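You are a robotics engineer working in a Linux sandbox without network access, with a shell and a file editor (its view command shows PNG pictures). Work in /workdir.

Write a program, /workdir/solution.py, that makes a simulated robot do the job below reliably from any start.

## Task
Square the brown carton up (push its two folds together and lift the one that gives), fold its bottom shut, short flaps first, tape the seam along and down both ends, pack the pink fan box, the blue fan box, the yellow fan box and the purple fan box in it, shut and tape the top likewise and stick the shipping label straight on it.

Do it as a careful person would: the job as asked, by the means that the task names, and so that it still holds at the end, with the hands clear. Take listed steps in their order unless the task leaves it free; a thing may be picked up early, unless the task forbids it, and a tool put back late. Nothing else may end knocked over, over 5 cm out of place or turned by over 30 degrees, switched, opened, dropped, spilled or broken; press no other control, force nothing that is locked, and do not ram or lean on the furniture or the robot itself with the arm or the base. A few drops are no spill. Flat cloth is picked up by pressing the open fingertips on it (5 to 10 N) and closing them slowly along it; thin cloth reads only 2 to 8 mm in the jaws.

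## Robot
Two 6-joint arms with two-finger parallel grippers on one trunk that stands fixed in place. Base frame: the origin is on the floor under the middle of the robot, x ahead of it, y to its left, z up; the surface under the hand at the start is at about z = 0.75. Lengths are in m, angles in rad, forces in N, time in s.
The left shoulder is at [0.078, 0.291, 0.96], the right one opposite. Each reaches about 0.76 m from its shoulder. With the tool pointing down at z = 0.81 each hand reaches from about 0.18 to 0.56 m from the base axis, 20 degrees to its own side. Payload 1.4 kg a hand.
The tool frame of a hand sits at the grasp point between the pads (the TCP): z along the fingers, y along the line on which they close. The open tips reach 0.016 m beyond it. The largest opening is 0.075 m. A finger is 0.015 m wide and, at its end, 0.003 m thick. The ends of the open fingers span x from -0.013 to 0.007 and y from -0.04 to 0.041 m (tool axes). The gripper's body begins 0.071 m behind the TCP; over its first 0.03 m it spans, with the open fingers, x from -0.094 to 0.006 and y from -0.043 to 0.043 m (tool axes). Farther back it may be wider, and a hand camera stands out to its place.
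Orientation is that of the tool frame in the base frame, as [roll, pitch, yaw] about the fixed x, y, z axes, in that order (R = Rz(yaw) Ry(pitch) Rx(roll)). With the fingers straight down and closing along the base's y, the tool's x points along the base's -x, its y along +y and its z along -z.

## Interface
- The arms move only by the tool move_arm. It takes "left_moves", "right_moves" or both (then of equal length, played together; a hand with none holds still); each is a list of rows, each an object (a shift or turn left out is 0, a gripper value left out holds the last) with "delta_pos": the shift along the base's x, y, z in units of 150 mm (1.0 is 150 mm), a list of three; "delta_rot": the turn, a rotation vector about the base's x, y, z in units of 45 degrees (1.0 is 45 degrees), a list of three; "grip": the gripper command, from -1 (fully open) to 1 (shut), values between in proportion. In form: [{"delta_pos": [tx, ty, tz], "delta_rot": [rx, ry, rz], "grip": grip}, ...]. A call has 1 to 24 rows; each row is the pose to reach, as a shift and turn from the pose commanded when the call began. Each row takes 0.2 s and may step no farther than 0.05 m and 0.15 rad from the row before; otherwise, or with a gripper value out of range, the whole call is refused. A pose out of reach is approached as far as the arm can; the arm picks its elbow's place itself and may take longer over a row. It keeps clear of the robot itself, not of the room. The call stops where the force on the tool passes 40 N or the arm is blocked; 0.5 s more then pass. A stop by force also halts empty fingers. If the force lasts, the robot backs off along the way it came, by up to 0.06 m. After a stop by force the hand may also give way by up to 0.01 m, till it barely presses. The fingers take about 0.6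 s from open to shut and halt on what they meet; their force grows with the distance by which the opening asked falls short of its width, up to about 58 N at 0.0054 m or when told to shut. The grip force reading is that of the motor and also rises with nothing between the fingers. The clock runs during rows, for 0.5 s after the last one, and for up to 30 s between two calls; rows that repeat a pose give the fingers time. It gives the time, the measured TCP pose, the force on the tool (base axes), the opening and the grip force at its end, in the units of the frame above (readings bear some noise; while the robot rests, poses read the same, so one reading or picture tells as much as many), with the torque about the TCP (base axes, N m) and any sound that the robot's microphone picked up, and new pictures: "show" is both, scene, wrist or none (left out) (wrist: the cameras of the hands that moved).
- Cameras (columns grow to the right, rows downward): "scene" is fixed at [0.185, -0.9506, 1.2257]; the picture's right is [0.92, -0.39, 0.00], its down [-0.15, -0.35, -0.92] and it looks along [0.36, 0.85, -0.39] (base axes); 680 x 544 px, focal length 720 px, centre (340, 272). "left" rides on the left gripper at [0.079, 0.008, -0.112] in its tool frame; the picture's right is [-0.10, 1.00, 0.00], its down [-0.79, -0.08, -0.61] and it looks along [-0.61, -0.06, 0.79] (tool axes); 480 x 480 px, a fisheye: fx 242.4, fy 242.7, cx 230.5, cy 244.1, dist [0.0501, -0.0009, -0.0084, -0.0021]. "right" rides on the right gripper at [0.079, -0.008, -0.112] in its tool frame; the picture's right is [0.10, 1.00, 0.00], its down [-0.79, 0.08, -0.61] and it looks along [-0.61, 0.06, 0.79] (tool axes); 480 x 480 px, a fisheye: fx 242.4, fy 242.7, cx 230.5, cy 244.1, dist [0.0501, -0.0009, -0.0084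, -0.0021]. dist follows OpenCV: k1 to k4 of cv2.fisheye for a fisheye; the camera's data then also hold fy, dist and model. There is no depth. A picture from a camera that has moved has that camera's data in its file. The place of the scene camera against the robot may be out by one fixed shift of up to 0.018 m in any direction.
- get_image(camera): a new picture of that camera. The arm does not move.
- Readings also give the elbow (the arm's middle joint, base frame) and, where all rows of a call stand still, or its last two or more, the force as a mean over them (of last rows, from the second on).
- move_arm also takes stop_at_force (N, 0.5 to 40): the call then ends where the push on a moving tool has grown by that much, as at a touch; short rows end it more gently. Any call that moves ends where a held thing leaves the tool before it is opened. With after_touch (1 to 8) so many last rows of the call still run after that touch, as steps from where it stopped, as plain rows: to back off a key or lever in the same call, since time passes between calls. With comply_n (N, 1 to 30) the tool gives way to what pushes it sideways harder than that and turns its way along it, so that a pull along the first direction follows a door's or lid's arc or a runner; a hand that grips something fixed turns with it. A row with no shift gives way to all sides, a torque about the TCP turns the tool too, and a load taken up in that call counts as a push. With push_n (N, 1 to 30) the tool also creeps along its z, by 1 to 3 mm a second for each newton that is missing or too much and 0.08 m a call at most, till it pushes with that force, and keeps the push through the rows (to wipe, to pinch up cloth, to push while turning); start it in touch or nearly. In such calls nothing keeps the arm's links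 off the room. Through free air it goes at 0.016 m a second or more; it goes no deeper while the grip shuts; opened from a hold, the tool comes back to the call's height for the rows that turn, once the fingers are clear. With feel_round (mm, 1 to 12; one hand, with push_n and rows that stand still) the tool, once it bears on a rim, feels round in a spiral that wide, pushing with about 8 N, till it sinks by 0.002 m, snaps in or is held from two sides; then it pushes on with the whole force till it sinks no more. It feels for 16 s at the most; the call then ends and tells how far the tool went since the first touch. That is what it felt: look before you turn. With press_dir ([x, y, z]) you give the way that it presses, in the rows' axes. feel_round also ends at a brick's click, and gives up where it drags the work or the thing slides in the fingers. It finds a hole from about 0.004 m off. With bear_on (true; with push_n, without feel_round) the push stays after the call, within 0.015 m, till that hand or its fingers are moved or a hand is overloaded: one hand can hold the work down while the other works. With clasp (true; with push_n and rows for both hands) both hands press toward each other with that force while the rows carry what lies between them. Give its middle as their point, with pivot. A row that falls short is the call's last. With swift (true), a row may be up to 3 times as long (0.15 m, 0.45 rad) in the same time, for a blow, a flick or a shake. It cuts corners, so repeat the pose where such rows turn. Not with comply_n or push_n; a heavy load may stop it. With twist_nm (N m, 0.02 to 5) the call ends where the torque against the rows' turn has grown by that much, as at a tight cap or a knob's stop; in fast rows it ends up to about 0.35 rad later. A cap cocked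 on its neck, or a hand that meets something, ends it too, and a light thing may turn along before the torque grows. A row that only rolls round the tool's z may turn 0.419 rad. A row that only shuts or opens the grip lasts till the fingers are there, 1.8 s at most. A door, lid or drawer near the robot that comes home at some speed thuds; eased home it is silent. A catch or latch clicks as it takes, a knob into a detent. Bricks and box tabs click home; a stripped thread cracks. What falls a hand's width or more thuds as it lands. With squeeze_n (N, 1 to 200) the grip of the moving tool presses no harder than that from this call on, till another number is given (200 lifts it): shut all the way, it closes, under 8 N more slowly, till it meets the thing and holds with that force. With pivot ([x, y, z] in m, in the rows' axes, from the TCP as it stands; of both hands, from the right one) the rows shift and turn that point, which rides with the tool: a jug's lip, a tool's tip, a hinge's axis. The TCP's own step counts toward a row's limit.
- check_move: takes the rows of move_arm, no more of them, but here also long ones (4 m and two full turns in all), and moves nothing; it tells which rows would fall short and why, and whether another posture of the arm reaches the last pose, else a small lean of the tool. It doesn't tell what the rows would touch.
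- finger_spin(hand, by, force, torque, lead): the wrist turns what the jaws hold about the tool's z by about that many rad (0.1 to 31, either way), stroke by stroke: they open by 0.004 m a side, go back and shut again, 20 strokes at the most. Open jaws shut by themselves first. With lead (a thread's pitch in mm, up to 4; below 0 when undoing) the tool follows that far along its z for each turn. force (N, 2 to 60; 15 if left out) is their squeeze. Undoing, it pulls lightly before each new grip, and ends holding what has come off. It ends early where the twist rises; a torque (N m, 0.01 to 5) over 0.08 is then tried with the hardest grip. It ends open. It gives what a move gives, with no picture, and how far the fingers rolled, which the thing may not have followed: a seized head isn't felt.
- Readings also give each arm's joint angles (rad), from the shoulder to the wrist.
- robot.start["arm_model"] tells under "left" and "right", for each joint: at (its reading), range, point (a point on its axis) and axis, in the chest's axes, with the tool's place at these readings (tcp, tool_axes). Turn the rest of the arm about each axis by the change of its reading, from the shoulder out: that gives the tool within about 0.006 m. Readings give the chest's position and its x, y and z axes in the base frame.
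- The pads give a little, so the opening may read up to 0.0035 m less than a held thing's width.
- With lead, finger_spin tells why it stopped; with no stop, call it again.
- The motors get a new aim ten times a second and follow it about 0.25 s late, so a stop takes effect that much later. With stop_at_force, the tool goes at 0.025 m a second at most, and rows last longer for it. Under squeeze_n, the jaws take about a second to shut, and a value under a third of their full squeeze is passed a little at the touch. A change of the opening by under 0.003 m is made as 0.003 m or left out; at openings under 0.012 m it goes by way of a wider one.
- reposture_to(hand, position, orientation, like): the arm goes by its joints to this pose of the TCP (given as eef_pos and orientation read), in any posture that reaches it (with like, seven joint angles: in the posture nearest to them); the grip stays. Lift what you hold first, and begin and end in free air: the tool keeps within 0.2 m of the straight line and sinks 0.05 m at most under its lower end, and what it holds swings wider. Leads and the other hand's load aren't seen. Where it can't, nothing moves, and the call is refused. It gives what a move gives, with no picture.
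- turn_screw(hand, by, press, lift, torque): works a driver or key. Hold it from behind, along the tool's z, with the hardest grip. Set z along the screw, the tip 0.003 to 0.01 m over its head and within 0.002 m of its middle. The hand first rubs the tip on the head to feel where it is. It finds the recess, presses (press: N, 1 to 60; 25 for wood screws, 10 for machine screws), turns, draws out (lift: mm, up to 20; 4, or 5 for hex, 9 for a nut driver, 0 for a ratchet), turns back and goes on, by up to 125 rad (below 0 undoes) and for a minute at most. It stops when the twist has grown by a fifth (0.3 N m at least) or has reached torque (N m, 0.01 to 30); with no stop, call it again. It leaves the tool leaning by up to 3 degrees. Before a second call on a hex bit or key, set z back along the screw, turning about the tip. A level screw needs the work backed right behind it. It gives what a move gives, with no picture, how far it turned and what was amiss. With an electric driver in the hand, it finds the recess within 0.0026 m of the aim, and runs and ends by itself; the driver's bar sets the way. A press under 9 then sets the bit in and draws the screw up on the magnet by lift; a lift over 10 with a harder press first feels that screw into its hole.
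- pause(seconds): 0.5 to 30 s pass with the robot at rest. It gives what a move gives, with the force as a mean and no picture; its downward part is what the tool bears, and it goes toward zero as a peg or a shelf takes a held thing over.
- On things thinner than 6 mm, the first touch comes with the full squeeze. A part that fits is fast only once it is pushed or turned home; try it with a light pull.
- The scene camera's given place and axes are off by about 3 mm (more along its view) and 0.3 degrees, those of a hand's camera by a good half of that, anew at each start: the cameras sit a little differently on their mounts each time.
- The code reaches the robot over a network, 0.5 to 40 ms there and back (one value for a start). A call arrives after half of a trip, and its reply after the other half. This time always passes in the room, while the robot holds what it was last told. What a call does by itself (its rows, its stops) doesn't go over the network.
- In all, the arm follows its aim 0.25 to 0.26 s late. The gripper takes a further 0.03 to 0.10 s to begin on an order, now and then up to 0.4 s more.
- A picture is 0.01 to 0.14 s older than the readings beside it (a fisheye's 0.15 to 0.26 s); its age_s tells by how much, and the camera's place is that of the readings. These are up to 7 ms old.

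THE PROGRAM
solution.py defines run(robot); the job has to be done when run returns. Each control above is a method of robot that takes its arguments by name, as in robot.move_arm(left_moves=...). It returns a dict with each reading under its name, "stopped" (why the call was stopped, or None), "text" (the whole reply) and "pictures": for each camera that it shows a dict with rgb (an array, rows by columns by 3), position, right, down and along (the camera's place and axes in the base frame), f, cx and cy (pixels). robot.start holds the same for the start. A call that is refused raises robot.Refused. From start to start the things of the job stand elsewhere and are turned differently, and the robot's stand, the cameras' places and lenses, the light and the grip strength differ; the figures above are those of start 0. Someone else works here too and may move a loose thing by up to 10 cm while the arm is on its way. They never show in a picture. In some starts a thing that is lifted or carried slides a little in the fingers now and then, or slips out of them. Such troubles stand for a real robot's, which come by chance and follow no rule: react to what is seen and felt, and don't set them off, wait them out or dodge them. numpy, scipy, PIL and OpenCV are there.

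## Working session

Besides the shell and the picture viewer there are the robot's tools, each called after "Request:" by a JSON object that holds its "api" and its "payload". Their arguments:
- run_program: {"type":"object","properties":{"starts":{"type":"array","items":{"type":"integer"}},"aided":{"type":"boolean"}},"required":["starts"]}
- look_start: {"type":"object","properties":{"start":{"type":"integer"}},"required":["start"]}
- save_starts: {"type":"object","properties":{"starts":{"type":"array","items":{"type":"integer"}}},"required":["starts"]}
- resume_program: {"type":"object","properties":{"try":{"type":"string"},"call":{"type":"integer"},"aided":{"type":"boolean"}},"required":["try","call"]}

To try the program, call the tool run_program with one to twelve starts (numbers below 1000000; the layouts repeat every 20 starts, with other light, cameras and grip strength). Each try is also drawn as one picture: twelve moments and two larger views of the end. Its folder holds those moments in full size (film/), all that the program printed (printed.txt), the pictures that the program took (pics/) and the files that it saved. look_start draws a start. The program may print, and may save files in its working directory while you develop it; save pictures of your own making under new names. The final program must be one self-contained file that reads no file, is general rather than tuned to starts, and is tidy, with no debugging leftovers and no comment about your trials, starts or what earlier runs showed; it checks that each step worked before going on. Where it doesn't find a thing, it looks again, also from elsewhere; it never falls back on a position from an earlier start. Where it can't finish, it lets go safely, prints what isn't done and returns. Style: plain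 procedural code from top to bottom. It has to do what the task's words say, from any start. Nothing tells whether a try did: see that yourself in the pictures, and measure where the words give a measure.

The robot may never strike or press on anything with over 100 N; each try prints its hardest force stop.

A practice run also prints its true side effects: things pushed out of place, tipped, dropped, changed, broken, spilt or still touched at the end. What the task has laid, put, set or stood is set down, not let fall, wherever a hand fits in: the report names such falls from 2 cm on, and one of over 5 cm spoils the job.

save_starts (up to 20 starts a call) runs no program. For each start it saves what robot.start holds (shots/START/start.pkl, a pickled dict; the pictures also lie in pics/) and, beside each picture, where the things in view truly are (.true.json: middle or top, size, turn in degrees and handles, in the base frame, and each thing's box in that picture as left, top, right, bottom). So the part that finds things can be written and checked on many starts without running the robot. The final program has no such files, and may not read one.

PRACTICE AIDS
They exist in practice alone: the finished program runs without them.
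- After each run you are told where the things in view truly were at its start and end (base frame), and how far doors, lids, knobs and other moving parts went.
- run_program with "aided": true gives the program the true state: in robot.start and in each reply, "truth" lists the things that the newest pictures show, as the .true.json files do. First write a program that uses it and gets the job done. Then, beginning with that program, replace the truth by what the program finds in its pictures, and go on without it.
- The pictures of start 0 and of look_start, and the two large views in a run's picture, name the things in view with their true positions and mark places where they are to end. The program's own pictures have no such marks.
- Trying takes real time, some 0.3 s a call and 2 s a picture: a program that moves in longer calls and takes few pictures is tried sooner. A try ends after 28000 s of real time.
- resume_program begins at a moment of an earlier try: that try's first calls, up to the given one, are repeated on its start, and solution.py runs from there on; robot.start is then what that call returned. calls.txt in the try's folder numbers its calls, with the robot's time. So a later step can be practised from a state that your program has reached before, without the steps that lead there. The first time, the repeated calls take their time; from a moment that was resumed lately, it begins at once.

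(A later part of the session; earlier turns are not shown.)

View /workdir/pics/m0.png

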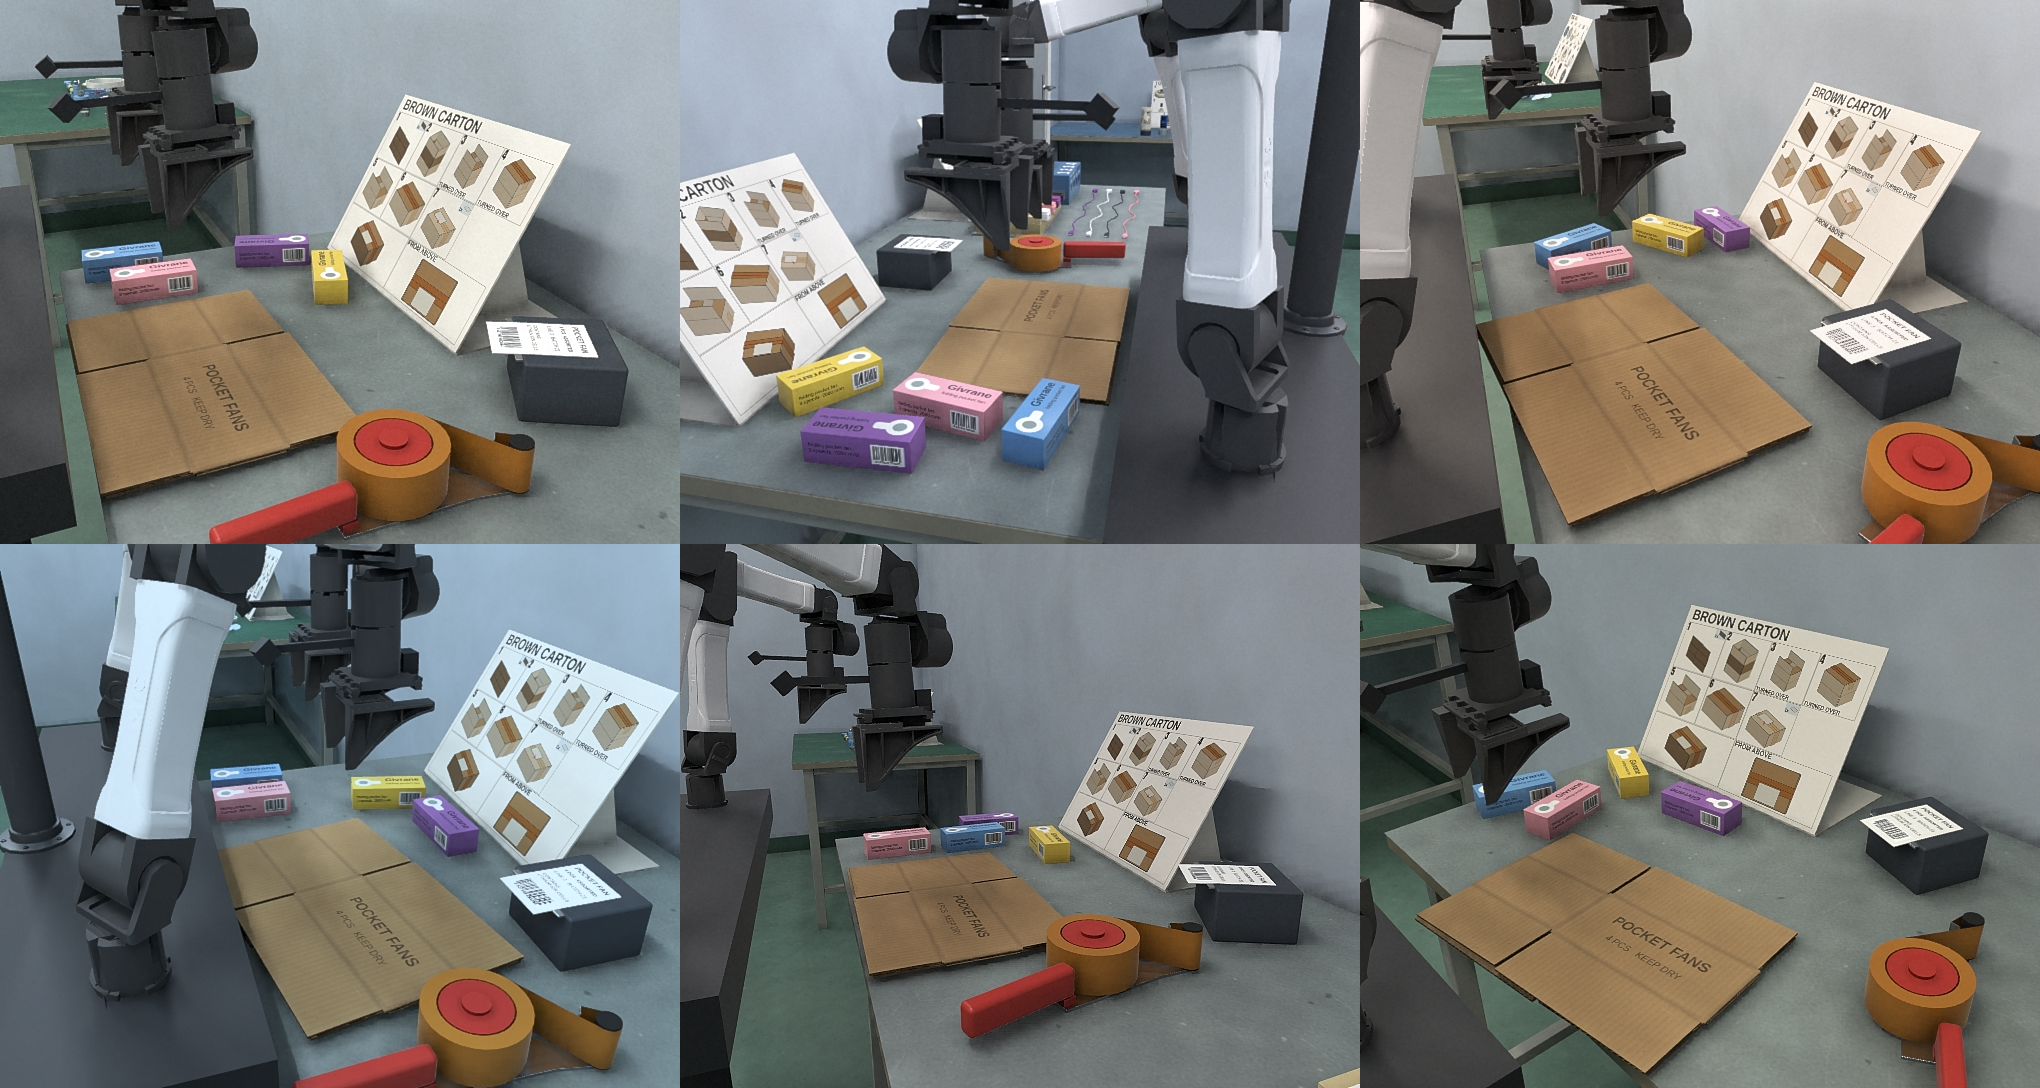

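View /workdir/pics/m1.png

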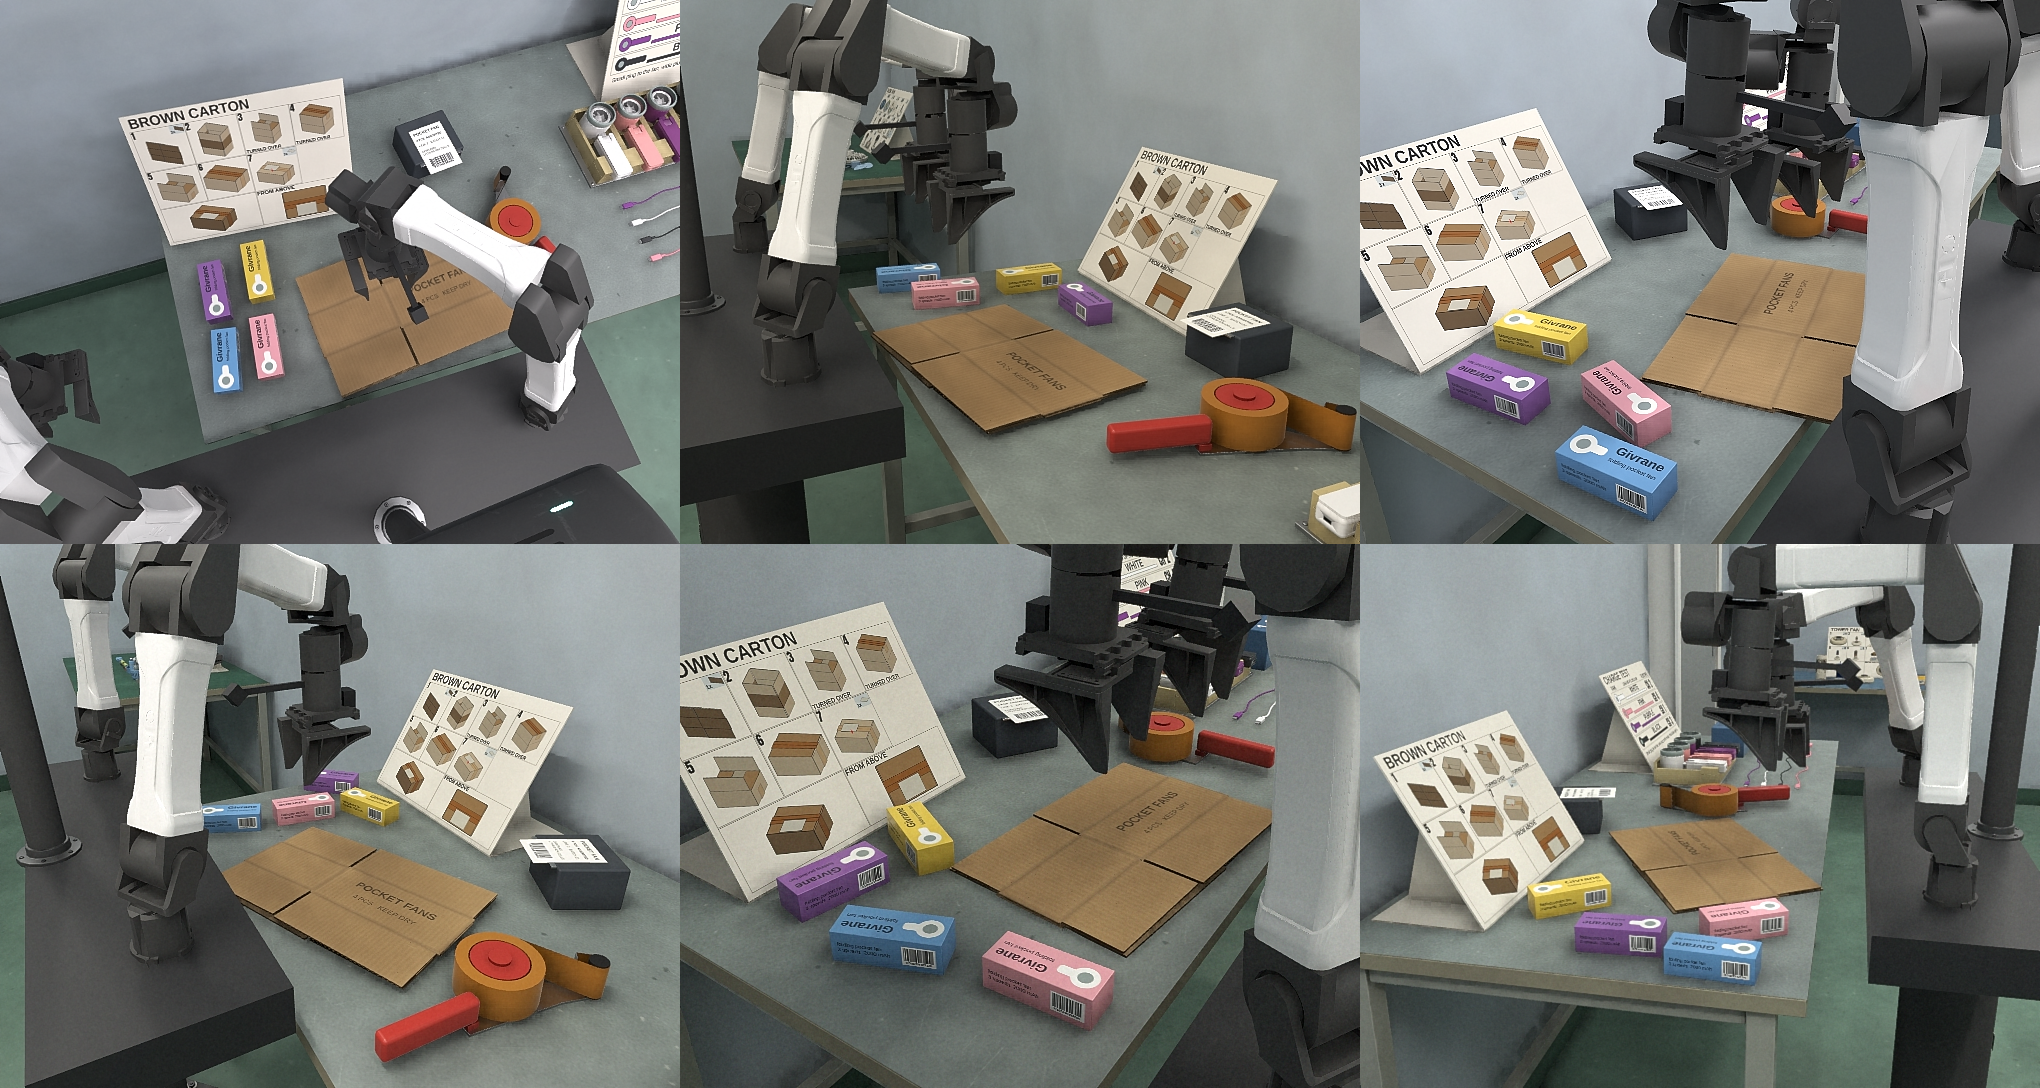

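View /workdir/pics/m2.png

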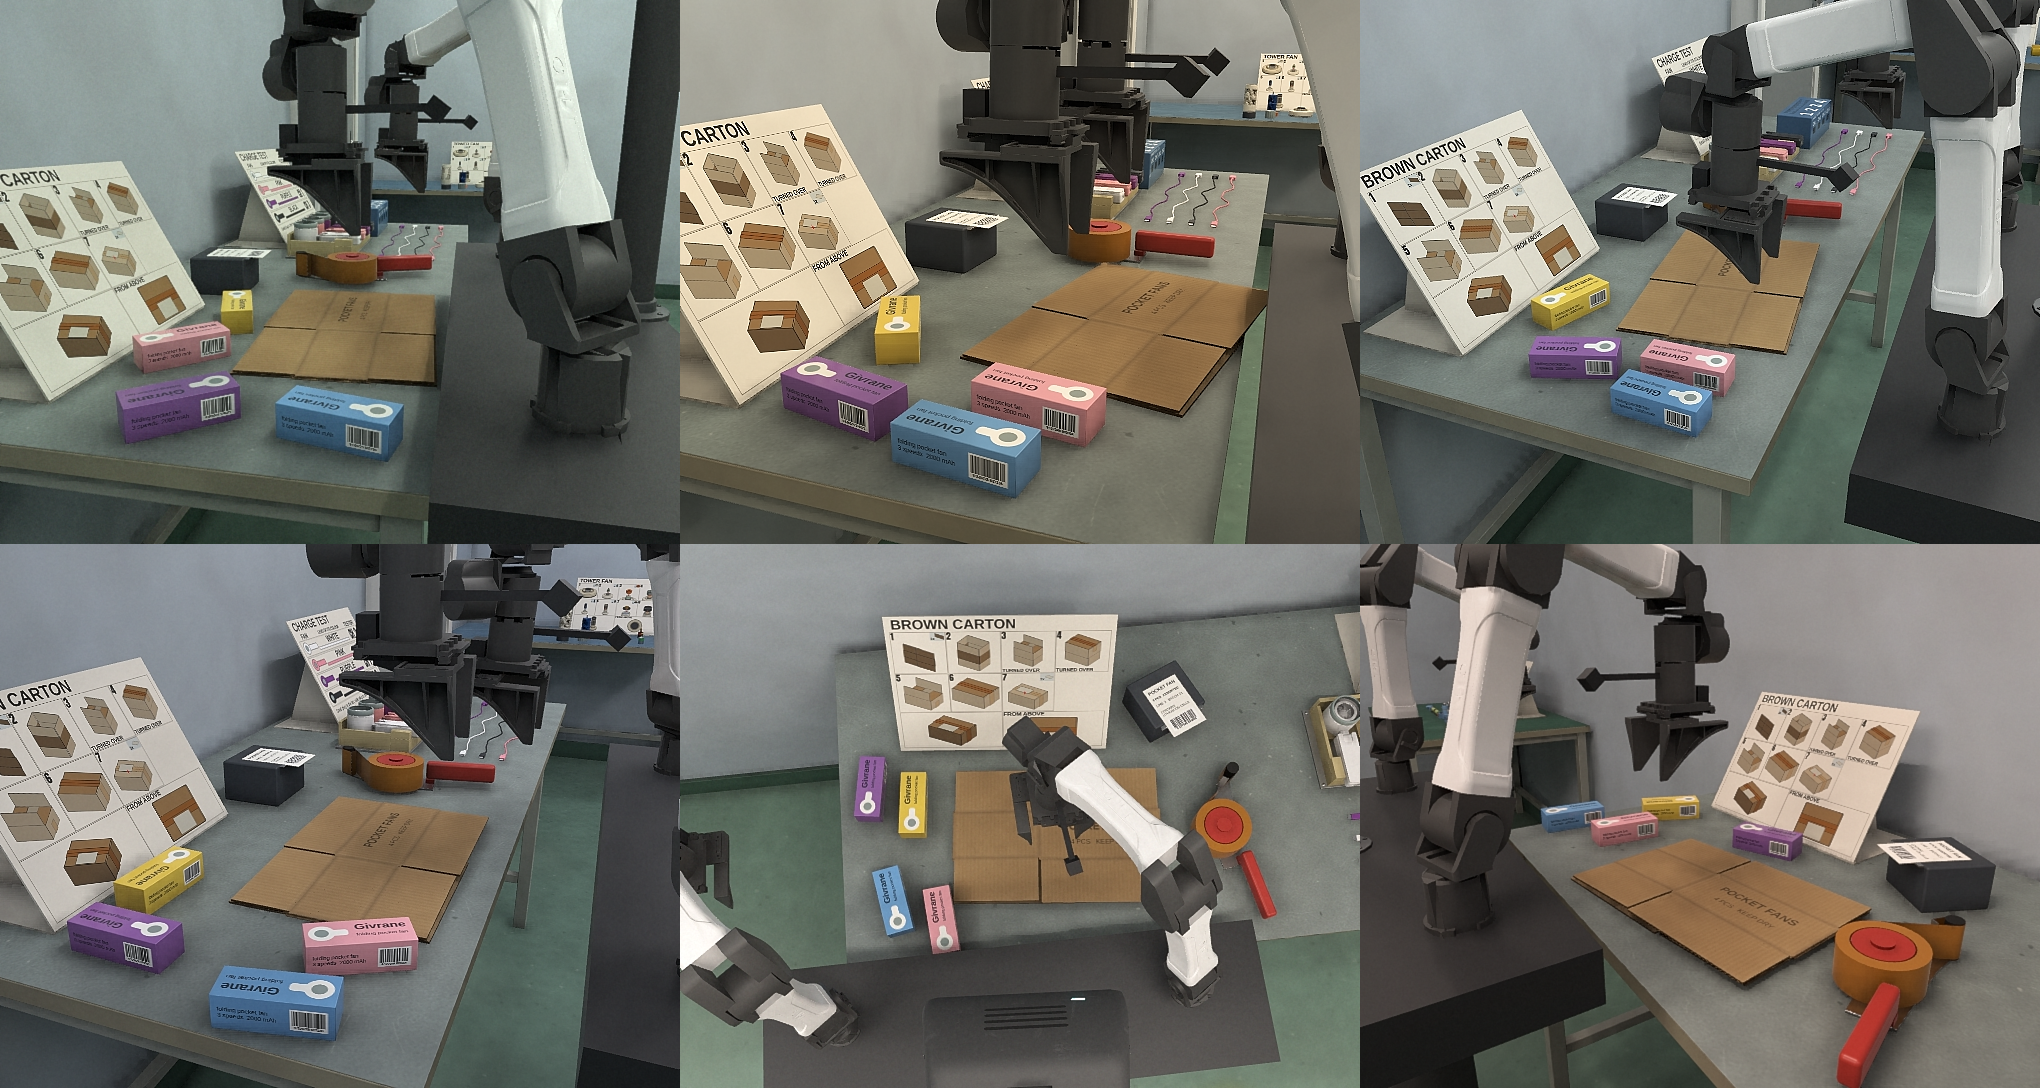

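```bash
cd /workdir; python3 -c "
from PIL import Image
a=Image.open('shots/10/pics/000_scene.png').crop((0,50,300,370)).resize((900,960),Image.LANCZOS)
b=Image.open('shots/0/pics/000_scene.png').crop((190,380,560,544)).resize((1110,492),Image.LANCZOS)
c=Image.open('shots/9/pics/000_scene.png').crop((360,370,630,530)).resize((810,480),Image.LANCZOS)
W=Image.new('RGB',(2010,972));W.paste(a,(0,0));W.paste(b,(900,0));W.paste(c,(900,492));W.save('pics/z.png')
import pickle,numpy as np
for s in range(20):
    d=pickle.load(open(f'shots/{s}/start.pkl','rb'))
    p=d['pictures']['scene']
    print(s,d['left_eef_pos'],d['left_orientation'],d['right_eef_pos'],d['right_orientation'],d['chest position'],p['position'],round(p['f']),p['rgb'].shape, d['arm_model']['left']['point'][0])
"
```

```text
0 [0.298, 0.1545, 0.9687] [3.138, 0.005, 3.142] [0.3027, -0.1428, 0.9686] [3.134, 0.004, 3.14] [0.0001, 0.0001, 0.96] [ 0.185  -0.9506  1.2257] 720 (544, 680, 3) [0.06, 0.3, -0.0409]
1 [0.2905, 0.1667, 1.0079] [3.137, 0.004, -3.14] [0.3131, -0.1199, 0.9685] [3.141, 0.009, -3.138] [-0.0, -0.0001, 0.9601] [0.1337 0.7793 1.1811] 633 (544, 680, 3) [0.06, 0.3, -0.0409]
2 [0.2499, 0.4785, 0.9669] [3.126, 0.0, -3.14] [0.3208, -0.0901, 0.968] [3.137, -0.002, -3.14] [0.0001, 0.0001, 0.9599] [ 0.1802 -0.8015  1.2115] 630 (544, 680, 3) [0.06, 0.3, -0.0409]
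3 [0.3467, 0.189, 0.9684] [-3.133, 0.002, -3.141] [0.3224, -0.0852, 0.9682] [3.135, -0.002, -3.14] [-0.0001, 0.0, 0.9599] [ 0.1143 -0.7838  1.2486] 641 (544, 680, 3) [0.06, 0.3, -0.0409]
4 [0.239, 0.4873, 1.011] [3.124, -0.005, 3.142] [0.3134, -0.1146, 0.9687] [3.135, 0.002, -3.14] [0.0001, -0.0001, 0.96] [ 0.2415 -0.8683  1.0984] 555 (544, 680, 3) [0.06, 0.3, -0.0409]
5 [0.2829, 0.4312, 0.9667] [3.127, -0.002, -3.138] [0.294, -0.1516, 0.969] [-3.136, -0.021, -3.142] [0.0, 0.0001, 0.9602] [-0.0131 -0.813   1.3083] 696 (544, 680, 3) [0.06, 0.3, -0.0409]
6 [0.252, 0.4722, 0.9655] [3.126, -0.014, 3.138] [0.3216, -0.0909, 0.9682] [3.129, 0.004, -3.14] [-0.0002, -0.0001, 0.9601] [0.0843 0.0691 1.8362] 523 (544, 680, 3) [0.06, 0.3, -0.0409]
7 [0.3489, 0.1861, 0.9684] [3.134, 0.0, -3.14] [0.3176, -0.1065, 0.9684] [-3.138, 0.005, -3.138] [0.0002, 0.0001, 0.96] [-0.0032 -1.1522  1.253 ] 747 (544, 680, 3) [0.06, 0.3, -0.0409]
8 [0.291, 0.1648, 1.0306] [3.14, -0.002, -3.14] [0.3115, -0.1117, 0.9685] [-3.14, -0.015, -3.14] [-0.0, -0.0, 0.96] [-0.011   0.7087  1.2917] 661 (544, 680, 3) [0.06, 0.3, -0.0409]
9 [0.26, 0.4624, 0.993] [3.134, 0.007, -3.14] [0.3112, -0.12, 0.9689] [3.133, 0.0, -3.142] [-0.0, -0.0001, 0.9599] [ 0.0208 -0.8297  1.2548] 536 (544, 680, 3) [0.06, 0.3, -0.0409]
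10 [0.2984, 0.149, 1.0237] [-3.136, -0.005, -3.14] [0.3116, -0.1109, 0.9914] [-3.136, -0.014, -3.14] [0.0, -0.0001, 0.9598] [0.028  0.7014 1.2864] 747 (544, 680, 3) [0.06, 0.3, -0.0409]
11 [0.3006, 0.2559, 1.0318] [3.135, 0.0, 3.136] [0.2743, -0.035, 0.9695] [3.124, 0.021, -3.14] [0.0, -0.0001, 0.96] [0.1996 1.2477 1.2624] 747 (544, 680, 3) [0.06, 0.3, -0.0409]
12 [0.2701, 0.048, 0.9688] [-3.138, 0.008, 3.14] [0.2373, -0.49, 0.9671] [-3.123, 0.002, 3.138] [-0.0002, 0.0001, 0.96] [0.1458 0.7301 1.0684] 597 (544, 680, 3) [0.06, 0.3, -0.0409]
13 [0.3238, 0.0886, 0.9683] [-3.142, 0.007, 3.142] [0.3335, -0.2105, 0.9682] [3.134, 0.0, -3.141] [-0.0, -0.0001, 0.9599] [0.1598 0.685  1.1295] 747 (544, 680, 3) [0.06, 0.3, -0.0409]
14 [0.323, 0.2206, 0.969] [3.138, -0.026, -3.141] [0.2734, -0.4428, 0.9981] [-3.126, -0.007, 3.14] [-0.0, 0.0, 0.9599] [0.0961 1.0099 1.3592] 747 (544, 680, 3) [0.06, 0.3, -0.0409]
15 [0.3105, 0.2435, 1.0306] [-3.134, 0.003, -3.141] [0.2659, -0.0676, 0.9687] [-3.14, 0.007, 3.141] [-0.0, 0.0001, 0.96] [0.175  0.8729 1.2049] 690 (544, 680, 3) [0.06, 0.3, -0.0409]
16 [0.2503, 0.4775, 1.0276] [3.128, -0.002, -3.141] [0.3224, -0.0883, 0.9702] [3.131, 0.004, -3.141] [0.0, -0.0001, 0.96] [-0.0163  0.0072  2.1947] 747 (544, 680, 3) [0.06, 0.3, -0.0409]
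17 [0.2797, 0.4364, 0.9658] [3.121, -0.005, -3.138] [0.3473, -0.1917, 0.9685] [-3.138, 0.007, 3.14] [0.0001, 0.0001, 0.9602] [-0.0052 -0.869   1.1547] 540 (544, 680, 3) [0.06, 0.3, -0.0409]
18 [0.3048, 0.1361, 0.9938] [-3.132, 0.003, 3.141] [0.3091, -0.1251, 1.0072] [3.135, 0.0, -3.138] [-0.0001, -0.0, 0.9599] [ 0.1381 -0.7378  1.1769] 634 (544, 680, 3) [0.06, 0.3, -0.0409]
19 [0.2621, 0.0743, 1.0141] [-3.138, -0.005, 3.14] [0.3465, -0.1931, 0.9685] [-3.14, 0.007, -3.142] [0.0001, -0.0001, 0.9599] [-0.021  -0.8878  1.1618] 576 (544, 680, 3) [0.06, 0.3, -0.0409]
```

View /workdir/pics/z.png

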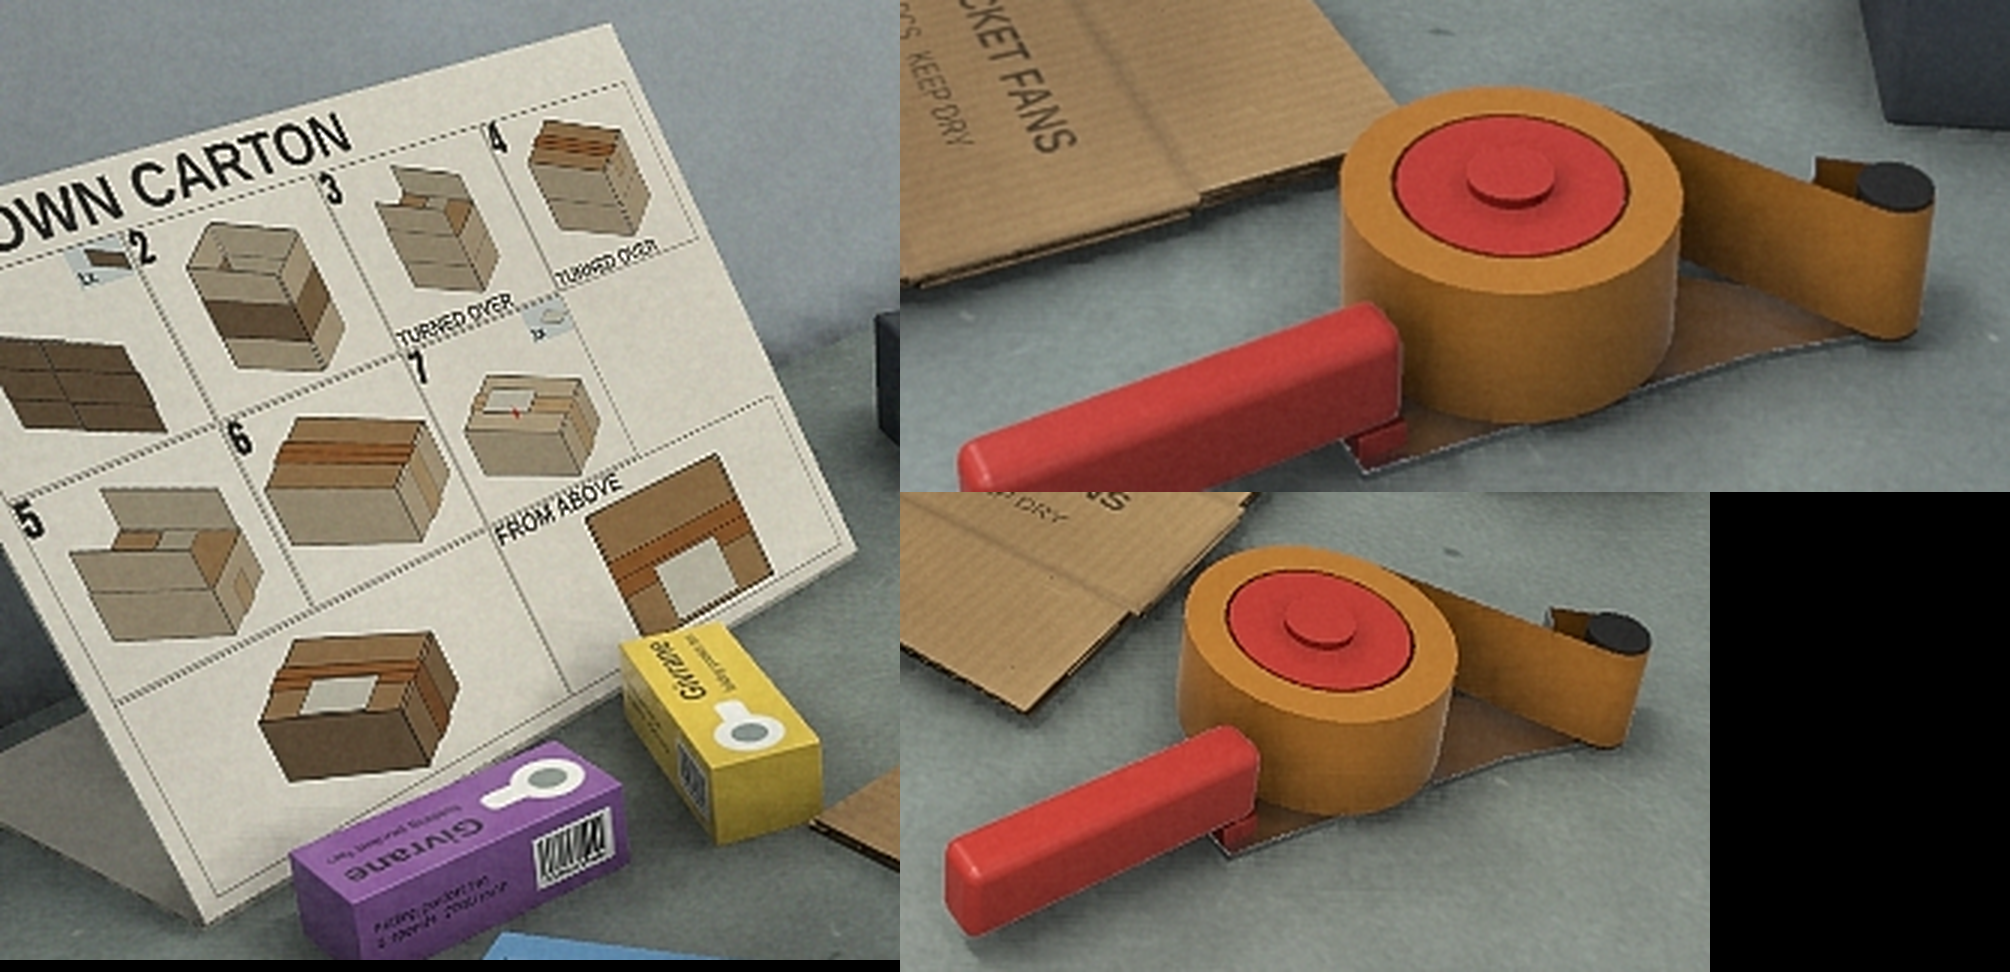

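```bash
mkdir -p /workdir/src /workdir/exp; cd /workdir; cat > src/base0.py <<'EOF'
import numpy as np, cv2, pickle, os, time
from scipy.spatial.transform import Rotation as Rot
np.set_printoptions(precision=4, suppress=True, linewidth=200)
HANDS=('left','right')
S={}
def rv(v): return Rot.from_rotvec(np.asarray(v,float)).as_matrix()
def vr(R): return Rot.from_matrix(R).as_rotvec()
def unit(v):
    v=np.asarray(v,float); return v/np.linalg.norm(v)
def Rx(d): return rv([np.radians(d),0,0])
def Ry(d): return rv([0,np.radians(d),0])
def Rz(d): return rv([0,0,np.radians(d)])
DOWN=np.diag([-1.,1,-1])
def frame(z,y):
    z=unit(z); y=np.asarray(y,float); y=unit(y-z*(y@z)); return np.column_stack([np.cross(y,z),y,z])
def pose(h,r=None):
    r=r or S['r']
    return np.array(r[h+'_eef_pos'],float), Rot.from_euler('xyz',r[h+'_orientation']).as_matrix()
def init(robot):
    S['robot']=robot; S['r']=robot.start; S['cmd']={h:pose(h) for h in HANDS}; S['log']=[]
def note(r):
    if 'left_eef_pos' in r: S['r']=r
    S['log'].append(r); return r
def dump():
    pickle.dump(S['log'],open('log.pkl','wb'))
def interp(a,b,s):
    return a[0]+(b[0]-a[0])*s, rv(vr(b[1]@a[1].T)*s)@a[1]
def play(paths,grip=None,show=None,**kw):
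    grip=grip or {}
    n=len(next(iter(paths.values())))
    for i in range(0,n,24):
        a={}
        for h,P in paths.items():
            p0,R0=S['cmd'][h]; rows=[]
            for p,R in P[i:i+24]:
                row={'delta_pos':((p-p0)/.15).tolist(),'delta_rot':(vr(R@R0.T)/(np.pi/4)).tolist()}
                if h in grip: row['grip']=float(grip[h])
                rows.append(row)
            a[h+'_moves']=rows
        if show and i+24>=n: a['show']=show
        r=note(S['robot'].move_arm(**a,**kw))
        for h,P in paths.items():
            S['cmd'][h]=pose(h) if r['stopped'] else P[i:i+24][-1]
        if r['stopped']:
            print('STOP',r['stopped']); break
    return r
def go(left=None,right=None,step=.04,turn=.13,hold=0,**kw):
    T={h:t for h,t in (('left',left),('right',right)) if t is not None}
    T={h:(t if isinstance(t,list) else [t]) for h,t in T.items()}
    cur={h:S['cmd'][h] for h in T}; paths={h:[] for h in T}
    for k in range(len(next(iter(T.values())))):
        nx={h:(cur[h][0] if T[h][k][0] is None else np.array(T[h][k][0],float),cur[h][1] if T[h][k][1] is None else T[h][k][1]) for h in T}
        n=max(1,int(np.ceil(max(max(np.linalg.norm(nx[h][0]-cur[h][0])/step,np.linalg.norm(vr(nx[h][1]@cur[h][1].T))/turn) for h in T))))
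        for h in T: paths[h]+=[interp(cur[h],nx[h],(i+1)/n) for i in range(n)]
        cur=nx
    for h in T: paths[h]+=[cur[h]]*hold
    return play(paths,**kw)
def st(tag='',hs=HANDS):
    r=S['r']
    for h in hs:
        p,R=pose(h); c=S['cmd'][h]
        print(tag,'t=%.1f'%r['t'],h[0],'p',p,'err',((p-c[0])*1000).round(1),np.degrees(vr(R@c[1].T)).round(1),'F',r[h+'_force'],'w',r[h+'_gripper_width'],r[h+'_gripper_force'])
def pic(c): return note(S['robot'].get_image(camera=c))
def tr(r=None,tag=''):
    r=r or pic('scene')
    T={t['name']:t for t in r.get('truth',[])}
    c=T.get('brown carton',{})
    print(tag,'C',c.get('centre'),c.get('yaw'),c.get('tilt'),' '.join('%s=%s'%(''.join(w[:2] for w in n.split()[2:]),t['now']) for n,t in sorted(T.items()) if 'now' in t))
    return T
EOF
cat > exp/e1.py <<'EOF'
def run(robot):
    init(robot)
    print(os.getcwd())
    print([t['name'] for t in robot.start['truth']])
    t0=time.time()
    r=go(right=([.33,-.5,.95],DOWN),left=([.3,.35,1.0],DOWN),show='both'); st(); print(time.time()-t0)
    print(r['text']); print(r.keys())
    for t in r['truth']:
        if 'gun' in t['name'] or 'label' in t['name'] or 'leaf' in t['name']: print(t)
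    go(right=([.40,-.5,.90],Ry(25)@DOWN),show='wrist'); st(hs=['right']); print(time.time()-t0)
    go(right=([.44,-.45,.85],Ry(10)@DOWN),show='wrist'); st(hs=['right']); print(time.time()-t0)
    r=go(right=([.60,-.33,.90],Ry(-30)@DOWN),show='wrist'); st(hs=['right'])
    for t in r['truth']:
        if 'carton' not in t['name'] or 'leaf' in t['name']: print(t)
    go(right=([.56,-.1,.90],Ry(-40)@DOWN),show='wrist'); st(hs=['right']); print(time.time()-t0)
    go(right=([.35,-.3,.95],DOWN)); st(hs=['right']); print(time.time()-t0)
    r=pic('scene'); print(r.keys(), r['text']); print(time.time()-t0)
    print(robot.check_move(right_moves=[{'delta_pos':[3,0,0]}]))
    dump()
EOF
cat src/base0.py exp/e1.py > solution.py
```

```text
(no output)
```

Request:
{"api": "run_program", "payload": {"starts": [0], "aided": true}}

```text
start 0: the program ran to its end; ended at 11 s after 8 calls; force stops 0; side effects: none; picture: runs/002_start0/film.png
truly, at the start (base frame, m): brown carton middle [0.32, -0.072, 0.752], turned -89.0 degrees; pink fan box middle [0.319, 0.108, 0.77], turned -3.0 degrees; brown carton inside top [0.275, -0.072, 0.838], turned -89.0 degrees; blue fan box middle [0.286, 0.208, 0.77], turned -5.0 degrees; yellow fan box middle [0.575, 0.018, 0.77], turned 71.0 degrees; purple fan box middle [0.529, 0.16, 0.77], turned 161.0 degrees; shipping label middle [0.677, -0.366, 0.825], turned -119.0 degrees; brown carton back wall middle [0.321, -0.242, 0.762], turned to 178.0 degrees (shut 90.0, open 0.0); brown carton left wall middle [0.319, -0.037, 0.759], turned to 2.0 degrees (shut 90.0, open 0.0); brown carton back bottom flap middle [0.227, -0.243, 0.762], turned to 0.0 degrees (shut 90.0, open 0.0); brown carton front bottom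 flap middle [0.226, -0.073, 0.752], turned to 0.0 degrees (shut 90.0, open 0.0); brown carton left bottom flap middle [0.229, -0.038, 0.759], turned to 0.0 degrees (shut 90.0, open 0.0); brown carton right wall middle [0.322, -0.277, 0.755], turned to 2.0 degrees (shut 90.0, open 0.0); brown carton back top flap middle [0.415, -0.241, 0.762], turned to 0.0 degrees (shut 90.0, open 0.0); brown carton front top flap middle [0.413, -0.071, 0.752], turned to 0.0 degrees (shut 90.0, open 0.0); brown carton left top flap middle [0.409, -0.036, 0.759], turned to 0.0 degrees (shut 90.0, open 0.0)
truly, at the end (base frame, m): brown carton middle [0.32, -0.072, 0.752], turned -89.0 degrees; pink fan box middle [0.319, 0.108, 0.77], turned -3.0 degrees; brown carton inside top [0.275, -0.072, 0.838], turned -89.0 degrees; blue fan box middle [0.286, 0.208, 0.77], turned -5.0 degrees; yellow fan box middle [0.575, 0.018, 0.77], turned 71.0 degrees; purple fan box middle [0.529, 0.16, 0.77], turned 161.0 degrees; shipping label middle [0.677, -0.366, 0.825], turned -119.0 degrees; brown carton right wall middle [0.322, -0.277, 0.755], turned to 2.0 degrees (shut 90.0, open 0.0); brown carton back wall middle [0.321, -0.242, 0.762], turned to 178.0 degrees (shut 90.0, open 0.0); brown carton right bottom flap middle [0.232, -0.278, 0.755], turned to -0.0 degrees (shut 90.0, open 0.0); brown carton right top flap middle [0.412, -0.276, 0.755], turned to -0.0 degrees (shut 90.0, open 0.0); brown carton back bottom flap middle [0.227, -0.243, 0.762], turned to 0.0 degrees (shut 90.0, open 0.0); brown carton back top flap middle [0.415, -0.241, 0.762], turned to 0.0 degrees (shut 90.0, open 0.0); red tape gun middle [0.413, -0.459, 0.779], turned 5.0 degrees; brown carton front bottom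 flap middle [0.226, -0.073, 0.752], turned to 0.0 degrees (shut 90.0, open 0.0); brown carton front top flap middle [0.413, -0.071, 0.752], turned to 0.0 degrees (shut 90.0, open 0.0)
truly, parts that move: brown carton back wall turns from 90 (shut) to 0 (open) degrees: 178 at the start, 178 to 178 on the way, 178 at the end; brown carton left wall turns from 90 (shut) to 0 (open) degrees: 2 at the start, 2 to 2 on the way, 2 at the end; brown carton back bottom flap turns from 90 (shut) to 0 (open) degrees: 0 at the start, 0 to 0 on the way, 0 at the end; brown carton front bottom flap turns from 90 (shut) to 0 (open) degrees: 0 at the start, 0 to 0 on the way, 0 at the end; brown carton left bottom flap turns from 90 (shut) to 0 (open) degrees: 0 at the start, 0 to 0 on the way, 0 at the end; brown carton right wall turns from 90 (shut) to 0 (open) degrees: 2 at the start, 2 to 2 on the way, 2 at the end; brown carton back top flap turns from 90 (shut) to 0 (open) degrees: 0 at the start, 0 to 0 on the way, 0 at the end; brown carton front top flap turns from 90 (shut) to 0 (open) degrees: 0 at the start, 0 to 0 on the way, 0 at the end
 box', 'centre': [0.286, 0.208, 0.77], 'size': [0.125, 0.05, 0.04], 'yaw': -5.0, 'tilt': 0, 'foot_top_z': [0.75, 0.79]}, {'name': 'yellow fan box', 'centre': [0.575, 0.018, 0.77], 'size': [0.125, 0.05, 0.04], 'yaw': 71.0, 'tilt': 0, 'foot_top_z': [0.75, 0.79]}, {'name': 'purple fan box', 'centre': [0.529, 0.16, 0.77], 'size': [0.125, 0.05, 0.04], 'yaw': 161.0, 'tilt': 0, 'foot_top_z': [0.75, 0.79]}, {'name': 'shipping label', 'centre': [0.677, -0.366, 0.825], 'size': [0.076, 0.114, 0.0], 'yaw': -119.0, 'tilt': 0, 'foot_top_z': [0.824, 0.826]}, {'name': 'brown carton right wall', 'centre': [0.322, -0.277, 0.755], 'moves': 'turns', 'axis':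 [-1.0, -0.01, 0.0], 'pivot': [0.321, -0.192, 0.753], 'now': 2.0, 'shut_open': [90.0, 0.0]}, {'name': 'brown carton back wall', 'centre': [0.321, -0.242, 0.762], 'moves': 'turns', 'axis': [-1.0, -0.01, 0.0], 'pivot': [0.322, -0.362, 0.76], 'now': 178.0, 'shut_open': [90.0, 0.0]}, {'name': 'brown carton right bottom flap', 'centre': [0.232, -0.278, 0.755], 'handles': [[0.197, -0.251, 0.754]], 'moves': 'turns', 'axis': [-0.01, 1.0, -0.03], 'pivot': [0.275, -0.277, 0.755], 'now': -0.0, 'shut_open': [90.0, 0.0]}, {'name': 'brown carton right top flap', 'centre': [0.412, -0.276, 0.755], 'handles': [[0.446, -0.276, 0.755]], 'moves': 'turns', 'axis': [0.01, -1.0, 0.03], 'pivot': [0.368, -0.276, 0.755], 'now': -0.0, 'shut_open': [90.0, 0.0]}, {'name': 'brown carton back bottom flap', 'centre': [0.227, -0.243, 0.762], 'handles': [[0.193, -0.282, 0.762]], 'moves': 'turns', 'axis': [0.01, -1.0, 0.0], 'pivot': [0.271, -0.242, 0.762], 'now': 0.0, 'shut_open': [90.0, 0.0]}, {'name': 'brown carton back top flap', 'centre': [0.415, -0.241, 0.762], 'handles': [[0.45, -0.24, 0.762]], 'moves': 'turns', 'axis': [-0.01, 1.0, 0.0], 'pivot': [0.372, -0.241, 0.762], 'now': 0.0, 'shut_open': [90.0, 0.0]}, {'name': 'red tape gun', 'centre': [0.413, -0.459, 0.779], 'size': [0.307, 0.125, 0.058], 'yaw': 5.0, 'tilt': 0, 'foot_top_z': [0.75, 0.808], 'handles': [[0.321, -0.483, 0.779]]}, {'name': 'brown carton front bottom flap', 'centre': [0.226, -0.073, 0.752], 'handles': [[0.191, -0.034, 0.752]], 'moves': 'turns', 'axis': [-0.01, 1.0, 0.0], 'pivot': [0.269, -0.072, 0.752], 'now': 0.0, 'shut_open': [90.0, 0.0]}, {'name': 'brown carton front top flap', 'centre': [0.413, -0.071, 0.752], 'handles': [[0.448, -0.071, 0.752]], 'moves': 'turns', 'axis': [0.01, -1.0, 0.0], 'pivot': [0.37, -0.071, 0.752], 'now':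 0.0, 'shut_open': [90.0, 0.0]}], 'pictures': {}}
```

```bash
cd /workdir; ls runs runs/002_start0 runs/002_start0/*/; cut -c1-420 runs/002_start0/printed.txt; cat runs/002_start0/calls.txt | cut -c1-200
```

```text
runs:
002_start0

runs/002_start0:
calls.txt
film
film.png
log.pkl
pics
printed.txt
solution.py

runs/002_start0/film/:
00_0s.png
01_0s.png
02_2s.png
03_2s.png
04_2s.png
05_8s.png
06_8s.png
07_10s.png
08_10s.png
09_10s.png
10_11s.png
11_11s.png

runs/002_start0/pics/:
000_left.json
000_left.png
000_right.json
000_right.png
000_scene.json
000_scene.png
001_left.json
001_left.png
001_right.json
001_right.png
001_scene.json
001_scene.png
002_right.json
002_right.png
003_right.json
003_right.png
004_right.json
004_right.png
005_right.json
005_right.png
008_scene.json
008_scene.png
/workdir/runs/002_start0
['brown carton', 'pink fan box', 'brown carton inside', 'blue fan box', 'yellow fan box', 'purple fan box', 'shipping label', 'brown carton back wall', 'brown carton left wall', 'brown carton back bottom flap', 'brown carton front bottom flap', 'brown carton left bottom flap', 'brown carton right wall', 'brown carton back top flap', 'brown carton front top flap', 'brown carton left top flap']
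 t=2.4 l p [0.2995 0.3514 1.0007] err [-0.5  1.4  0.7] [ 0.6 -0.1  0.1] F [-0.5, -0.3, -0.5] w 0.0749 0.1
 t=2.4 r p [ 0.3284 -0.5017  0.9502] err [-1.6 -1.7  0.2] [-1.1  0.4 -0.4] F [-1.1, 1.8, -1.2] w 0.0749 0.0
3.9978318214416504
t: 2.4
left_eef_pos: [0.2995, 0.3514, 1.0007]
left_orientation: [3.131, 0.002, -3.14]
left_force: [-0.5, -0.3, -0.5]
left_moment: [0.01, 0.03, 0.04]
left_gripper_width: 0.0749
left_gripper_force: 0.1
left_joint angles: [-0.175, 0.059, 0.0, 1.682, 1.396, 1.58, -0.173]
left_elbow: [0.0951, 0.3061, 1.2241]
right_eef_pos: [0.3284, -0.5017, 0.9502]
right_orientation: [-3.122, -0.007, 3.135]
right_force: [-1.1, 1.8, -1.2]
right_moment: [-0.02, 0.02, -0.01]
right_gripper_width: 0.0749
right_gripper_force: 0.0
right_joint angles: [-0.565, 0.386, 0.0, 1.484, 1.269, 1.59, -0.559]
right_elbow: [0.161, -0.364, 1.205]
left joints allow a turn about the tool's z of: [1.92, -2.269]
right joints allow a turn about the tool's z of: [2.793, -1.396]
chest position: [0.0001, 0.0001, 0.96]
chest axes: [[1.0, 0.0, 0.0], [0.0, 1.0, 0.0], [0.0, 0.0, 1.0]]
dict_keys(['stopped', 'text', 't', 'left_eef_pos', 'left_orientation', 'left_force', 'left_moment', 'left_gripper_width', 'left_gripper_force', 'left_joint angles', 'left_elbow', 'right_eef_pos', 'right_orientation', 'right_force', 'right_moment', 'right_gripper_width', 'right_gripper_force', 'right_joint angles', 'right_elbow', "left joints allow a turn about the tool's z of", "right joints allow a turn about the to
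{'name': 'shipping label', 'centre': [0.677, -0.366, 0.825], 'size': [0.076, 0.114, 0.0], 'yaw': -119.0, 'tilt': 0, 'foot_top_z': [0.824, 0.826]}
{'name': 'red tape gun', 'centre': [0.413, -0.459, 0.779], 'size': [0.307, 0.125, 0.058], 'yaw': 5.0, 'tilt': 0, 'foot_top_z': [0.75, 0.808], 'handles': [[0.321, -0.483, 0.779]]}
 t=3.7 r p [ 0.3689 -0.4994  0.9208] err [-31.1   0.6  20.8] [  0. -11.  -0.] F [-3.2, 1.7, 0.3] w 0.0749 0.1
5.338393211364746
 t=4.9 r p [ 0.4102 -0.4515  0.8678] err [-29.8  -1.5  17.8] [ -0.3 -10.2  -0.1] F [2.1, -0.9, 0.1] w 0.0749 0.2
6.4654505252838135
 t=6.6 r p [ 0.5682 -0.3298  0.9175] err [-31.8   0.2  17.5] [ -0.  -10.3   0. ] F [0.4, -0.6, 0.5] w 0.0749 0.0
{'name': 'pink fan box', 'centre': [0.319, 0.108, 0.77], 'size': [0.125, 0.05, 0.04], 'yaw': -3.0, 'tilt': 0, 'foot_top_z': [0.75, 0.79]}
{'name': 'blue fan box', 'centre': [0.286, 0.208, 0.77], 'size': [0.125, 0.05, 0.04], 'yaw': -5.0, 'tilt': 0, 'foot_top_z': [0.75, 0.79]}
{'name': 'yellow fan box', 'centre': [0.575, 0.018, 0.77], 'size': [0.125, 0.05, 0.04], 'yaw': 71.0, 'tilt': 0, 'foot_top_z': [0.75, 0.79]}
{'name': 'purple fan box', 'centre': [0.529, 0.16, 0.77], 'size': [0.125, 0.05, 0.04], 'yaw': 161.0, 'tilt': 0, 'foot_top_z': [0.75, 0.79]}
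{'name': 'shipping label', 'centre': [0.677, -0.366, 0.825], 'size': [0.076, 0.114, 0.0], 'yaw': -119.0, 'tilt': 0, 'foot_top_z': [0.824, 0.826]}
{'name': 'label feeder', 'centre': [0.7, -0.379, 0.787], 'size': [0.12, 0.118, 0.075], 'yaw': -119.0, 'tilt': 0, 'foot_top_z': [0.75, 0.825]}
{'name': 'red tape gun', 'centre': [0.413, -0.459, 0.779], 'size': [0.307, 0.125, 0.058], 'yaw': 5.0, 'tilt': 0, 'foot_top_z': [0.75, 0.808], 'handles': [[0.321, -0.483, 0.779]]}
{'name': 'carton leaflet', 'centre': [0.734, -0.039, 0.883], 'size': [0.42, 0.193, 0.265], 'yaw': -89.0, 'tilt': 0, 'foot_top_z': [0.75, 1.015]}
 t=8.3 r p [ 0.5256 -0.0995  0.9208] err [-34.4   0.5  20.8] [  0.1 -10.5   0.4] F [-1.4, -1.4, -0.6] w 0.0749 0.0
9.479497909545898
 t=10.5 r p [ 0.3224 -0.2989  0.968 ] err [-27.6   1.1  18. ] [ -0.2 -10.5  -0.3] F [1.2, -0.3, -0.4] w 0.0749 0.1
10.560158491134644
dict_keys(['stopped', 'text', 'taken', 'truth', 'pictures']) taken
11.124937534332275
{'stopped': None, 'text': 'right hand would fall short: row 1 (row 1: joint 4 at its end (1 is at the shoulder); short by 0.242 m and 0.0 rad; no clear posture reaches the last pose from here)', 'right hand would fall short': 'row 1 (row 1: joint 4 at its end (1 is at the shoulder); short by 0.242 m and 0.0 rad; no clear posture reaches the last pose from here)', 'truth': [{'name': 'brown carton', 'centre': [0.32, -0
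1 2.4 s move_arm
2 3.7 s move_arm
3 4.9 s move_arm
4 6.6 s move_arm
5 8.3 s move_arm
6 10.5 s move_arm
7 10.5 s get_image
8 10.5 s check_move
```

```bash
cd /workdir; cat > mont.py <<'EOF'
#!/usr/bin/env python3
"""mont.py out cols scale files..."""
import sys
from PIL import Image, ImageDraw
out,cols,sc=sys.argv[1],int(sys.argv[2]),float(sys.argv[3])
ims=[]
for f in sys.argv[4:]:
    crop=None
    if '@' in f: f,c=f.split('@'); crop=tuple(map(int,c.split(',')))
    i=Image.open(f).convert('RGB')
    if crop: i=i.crop(crop)
    i=i.resize((int(i.width*sc),int(i.height*sc)),Image.LANCZOS)
    ImageDraw.Draw(i).text((2,2),f.split('/')[-1],fill=(255,255,0)); ims.append(i)
w=max(i.width for i in ims);h=max(i.height for i in ims)
W=Image.new('RGB',(w*cols,h*((len(ims)+cols-1)//cols)))
for k,i in enumerate(ims): W.paste(i,(w*(k%cols),h*(k//cols)))
W.save('/workdir/pics/'+out+'.png')
EOF
chmod +x mont.py; ./mont.py z 3 1.4 runs/002_start0/pics/00[1-5]_right.png
```

```text
(no output)
```

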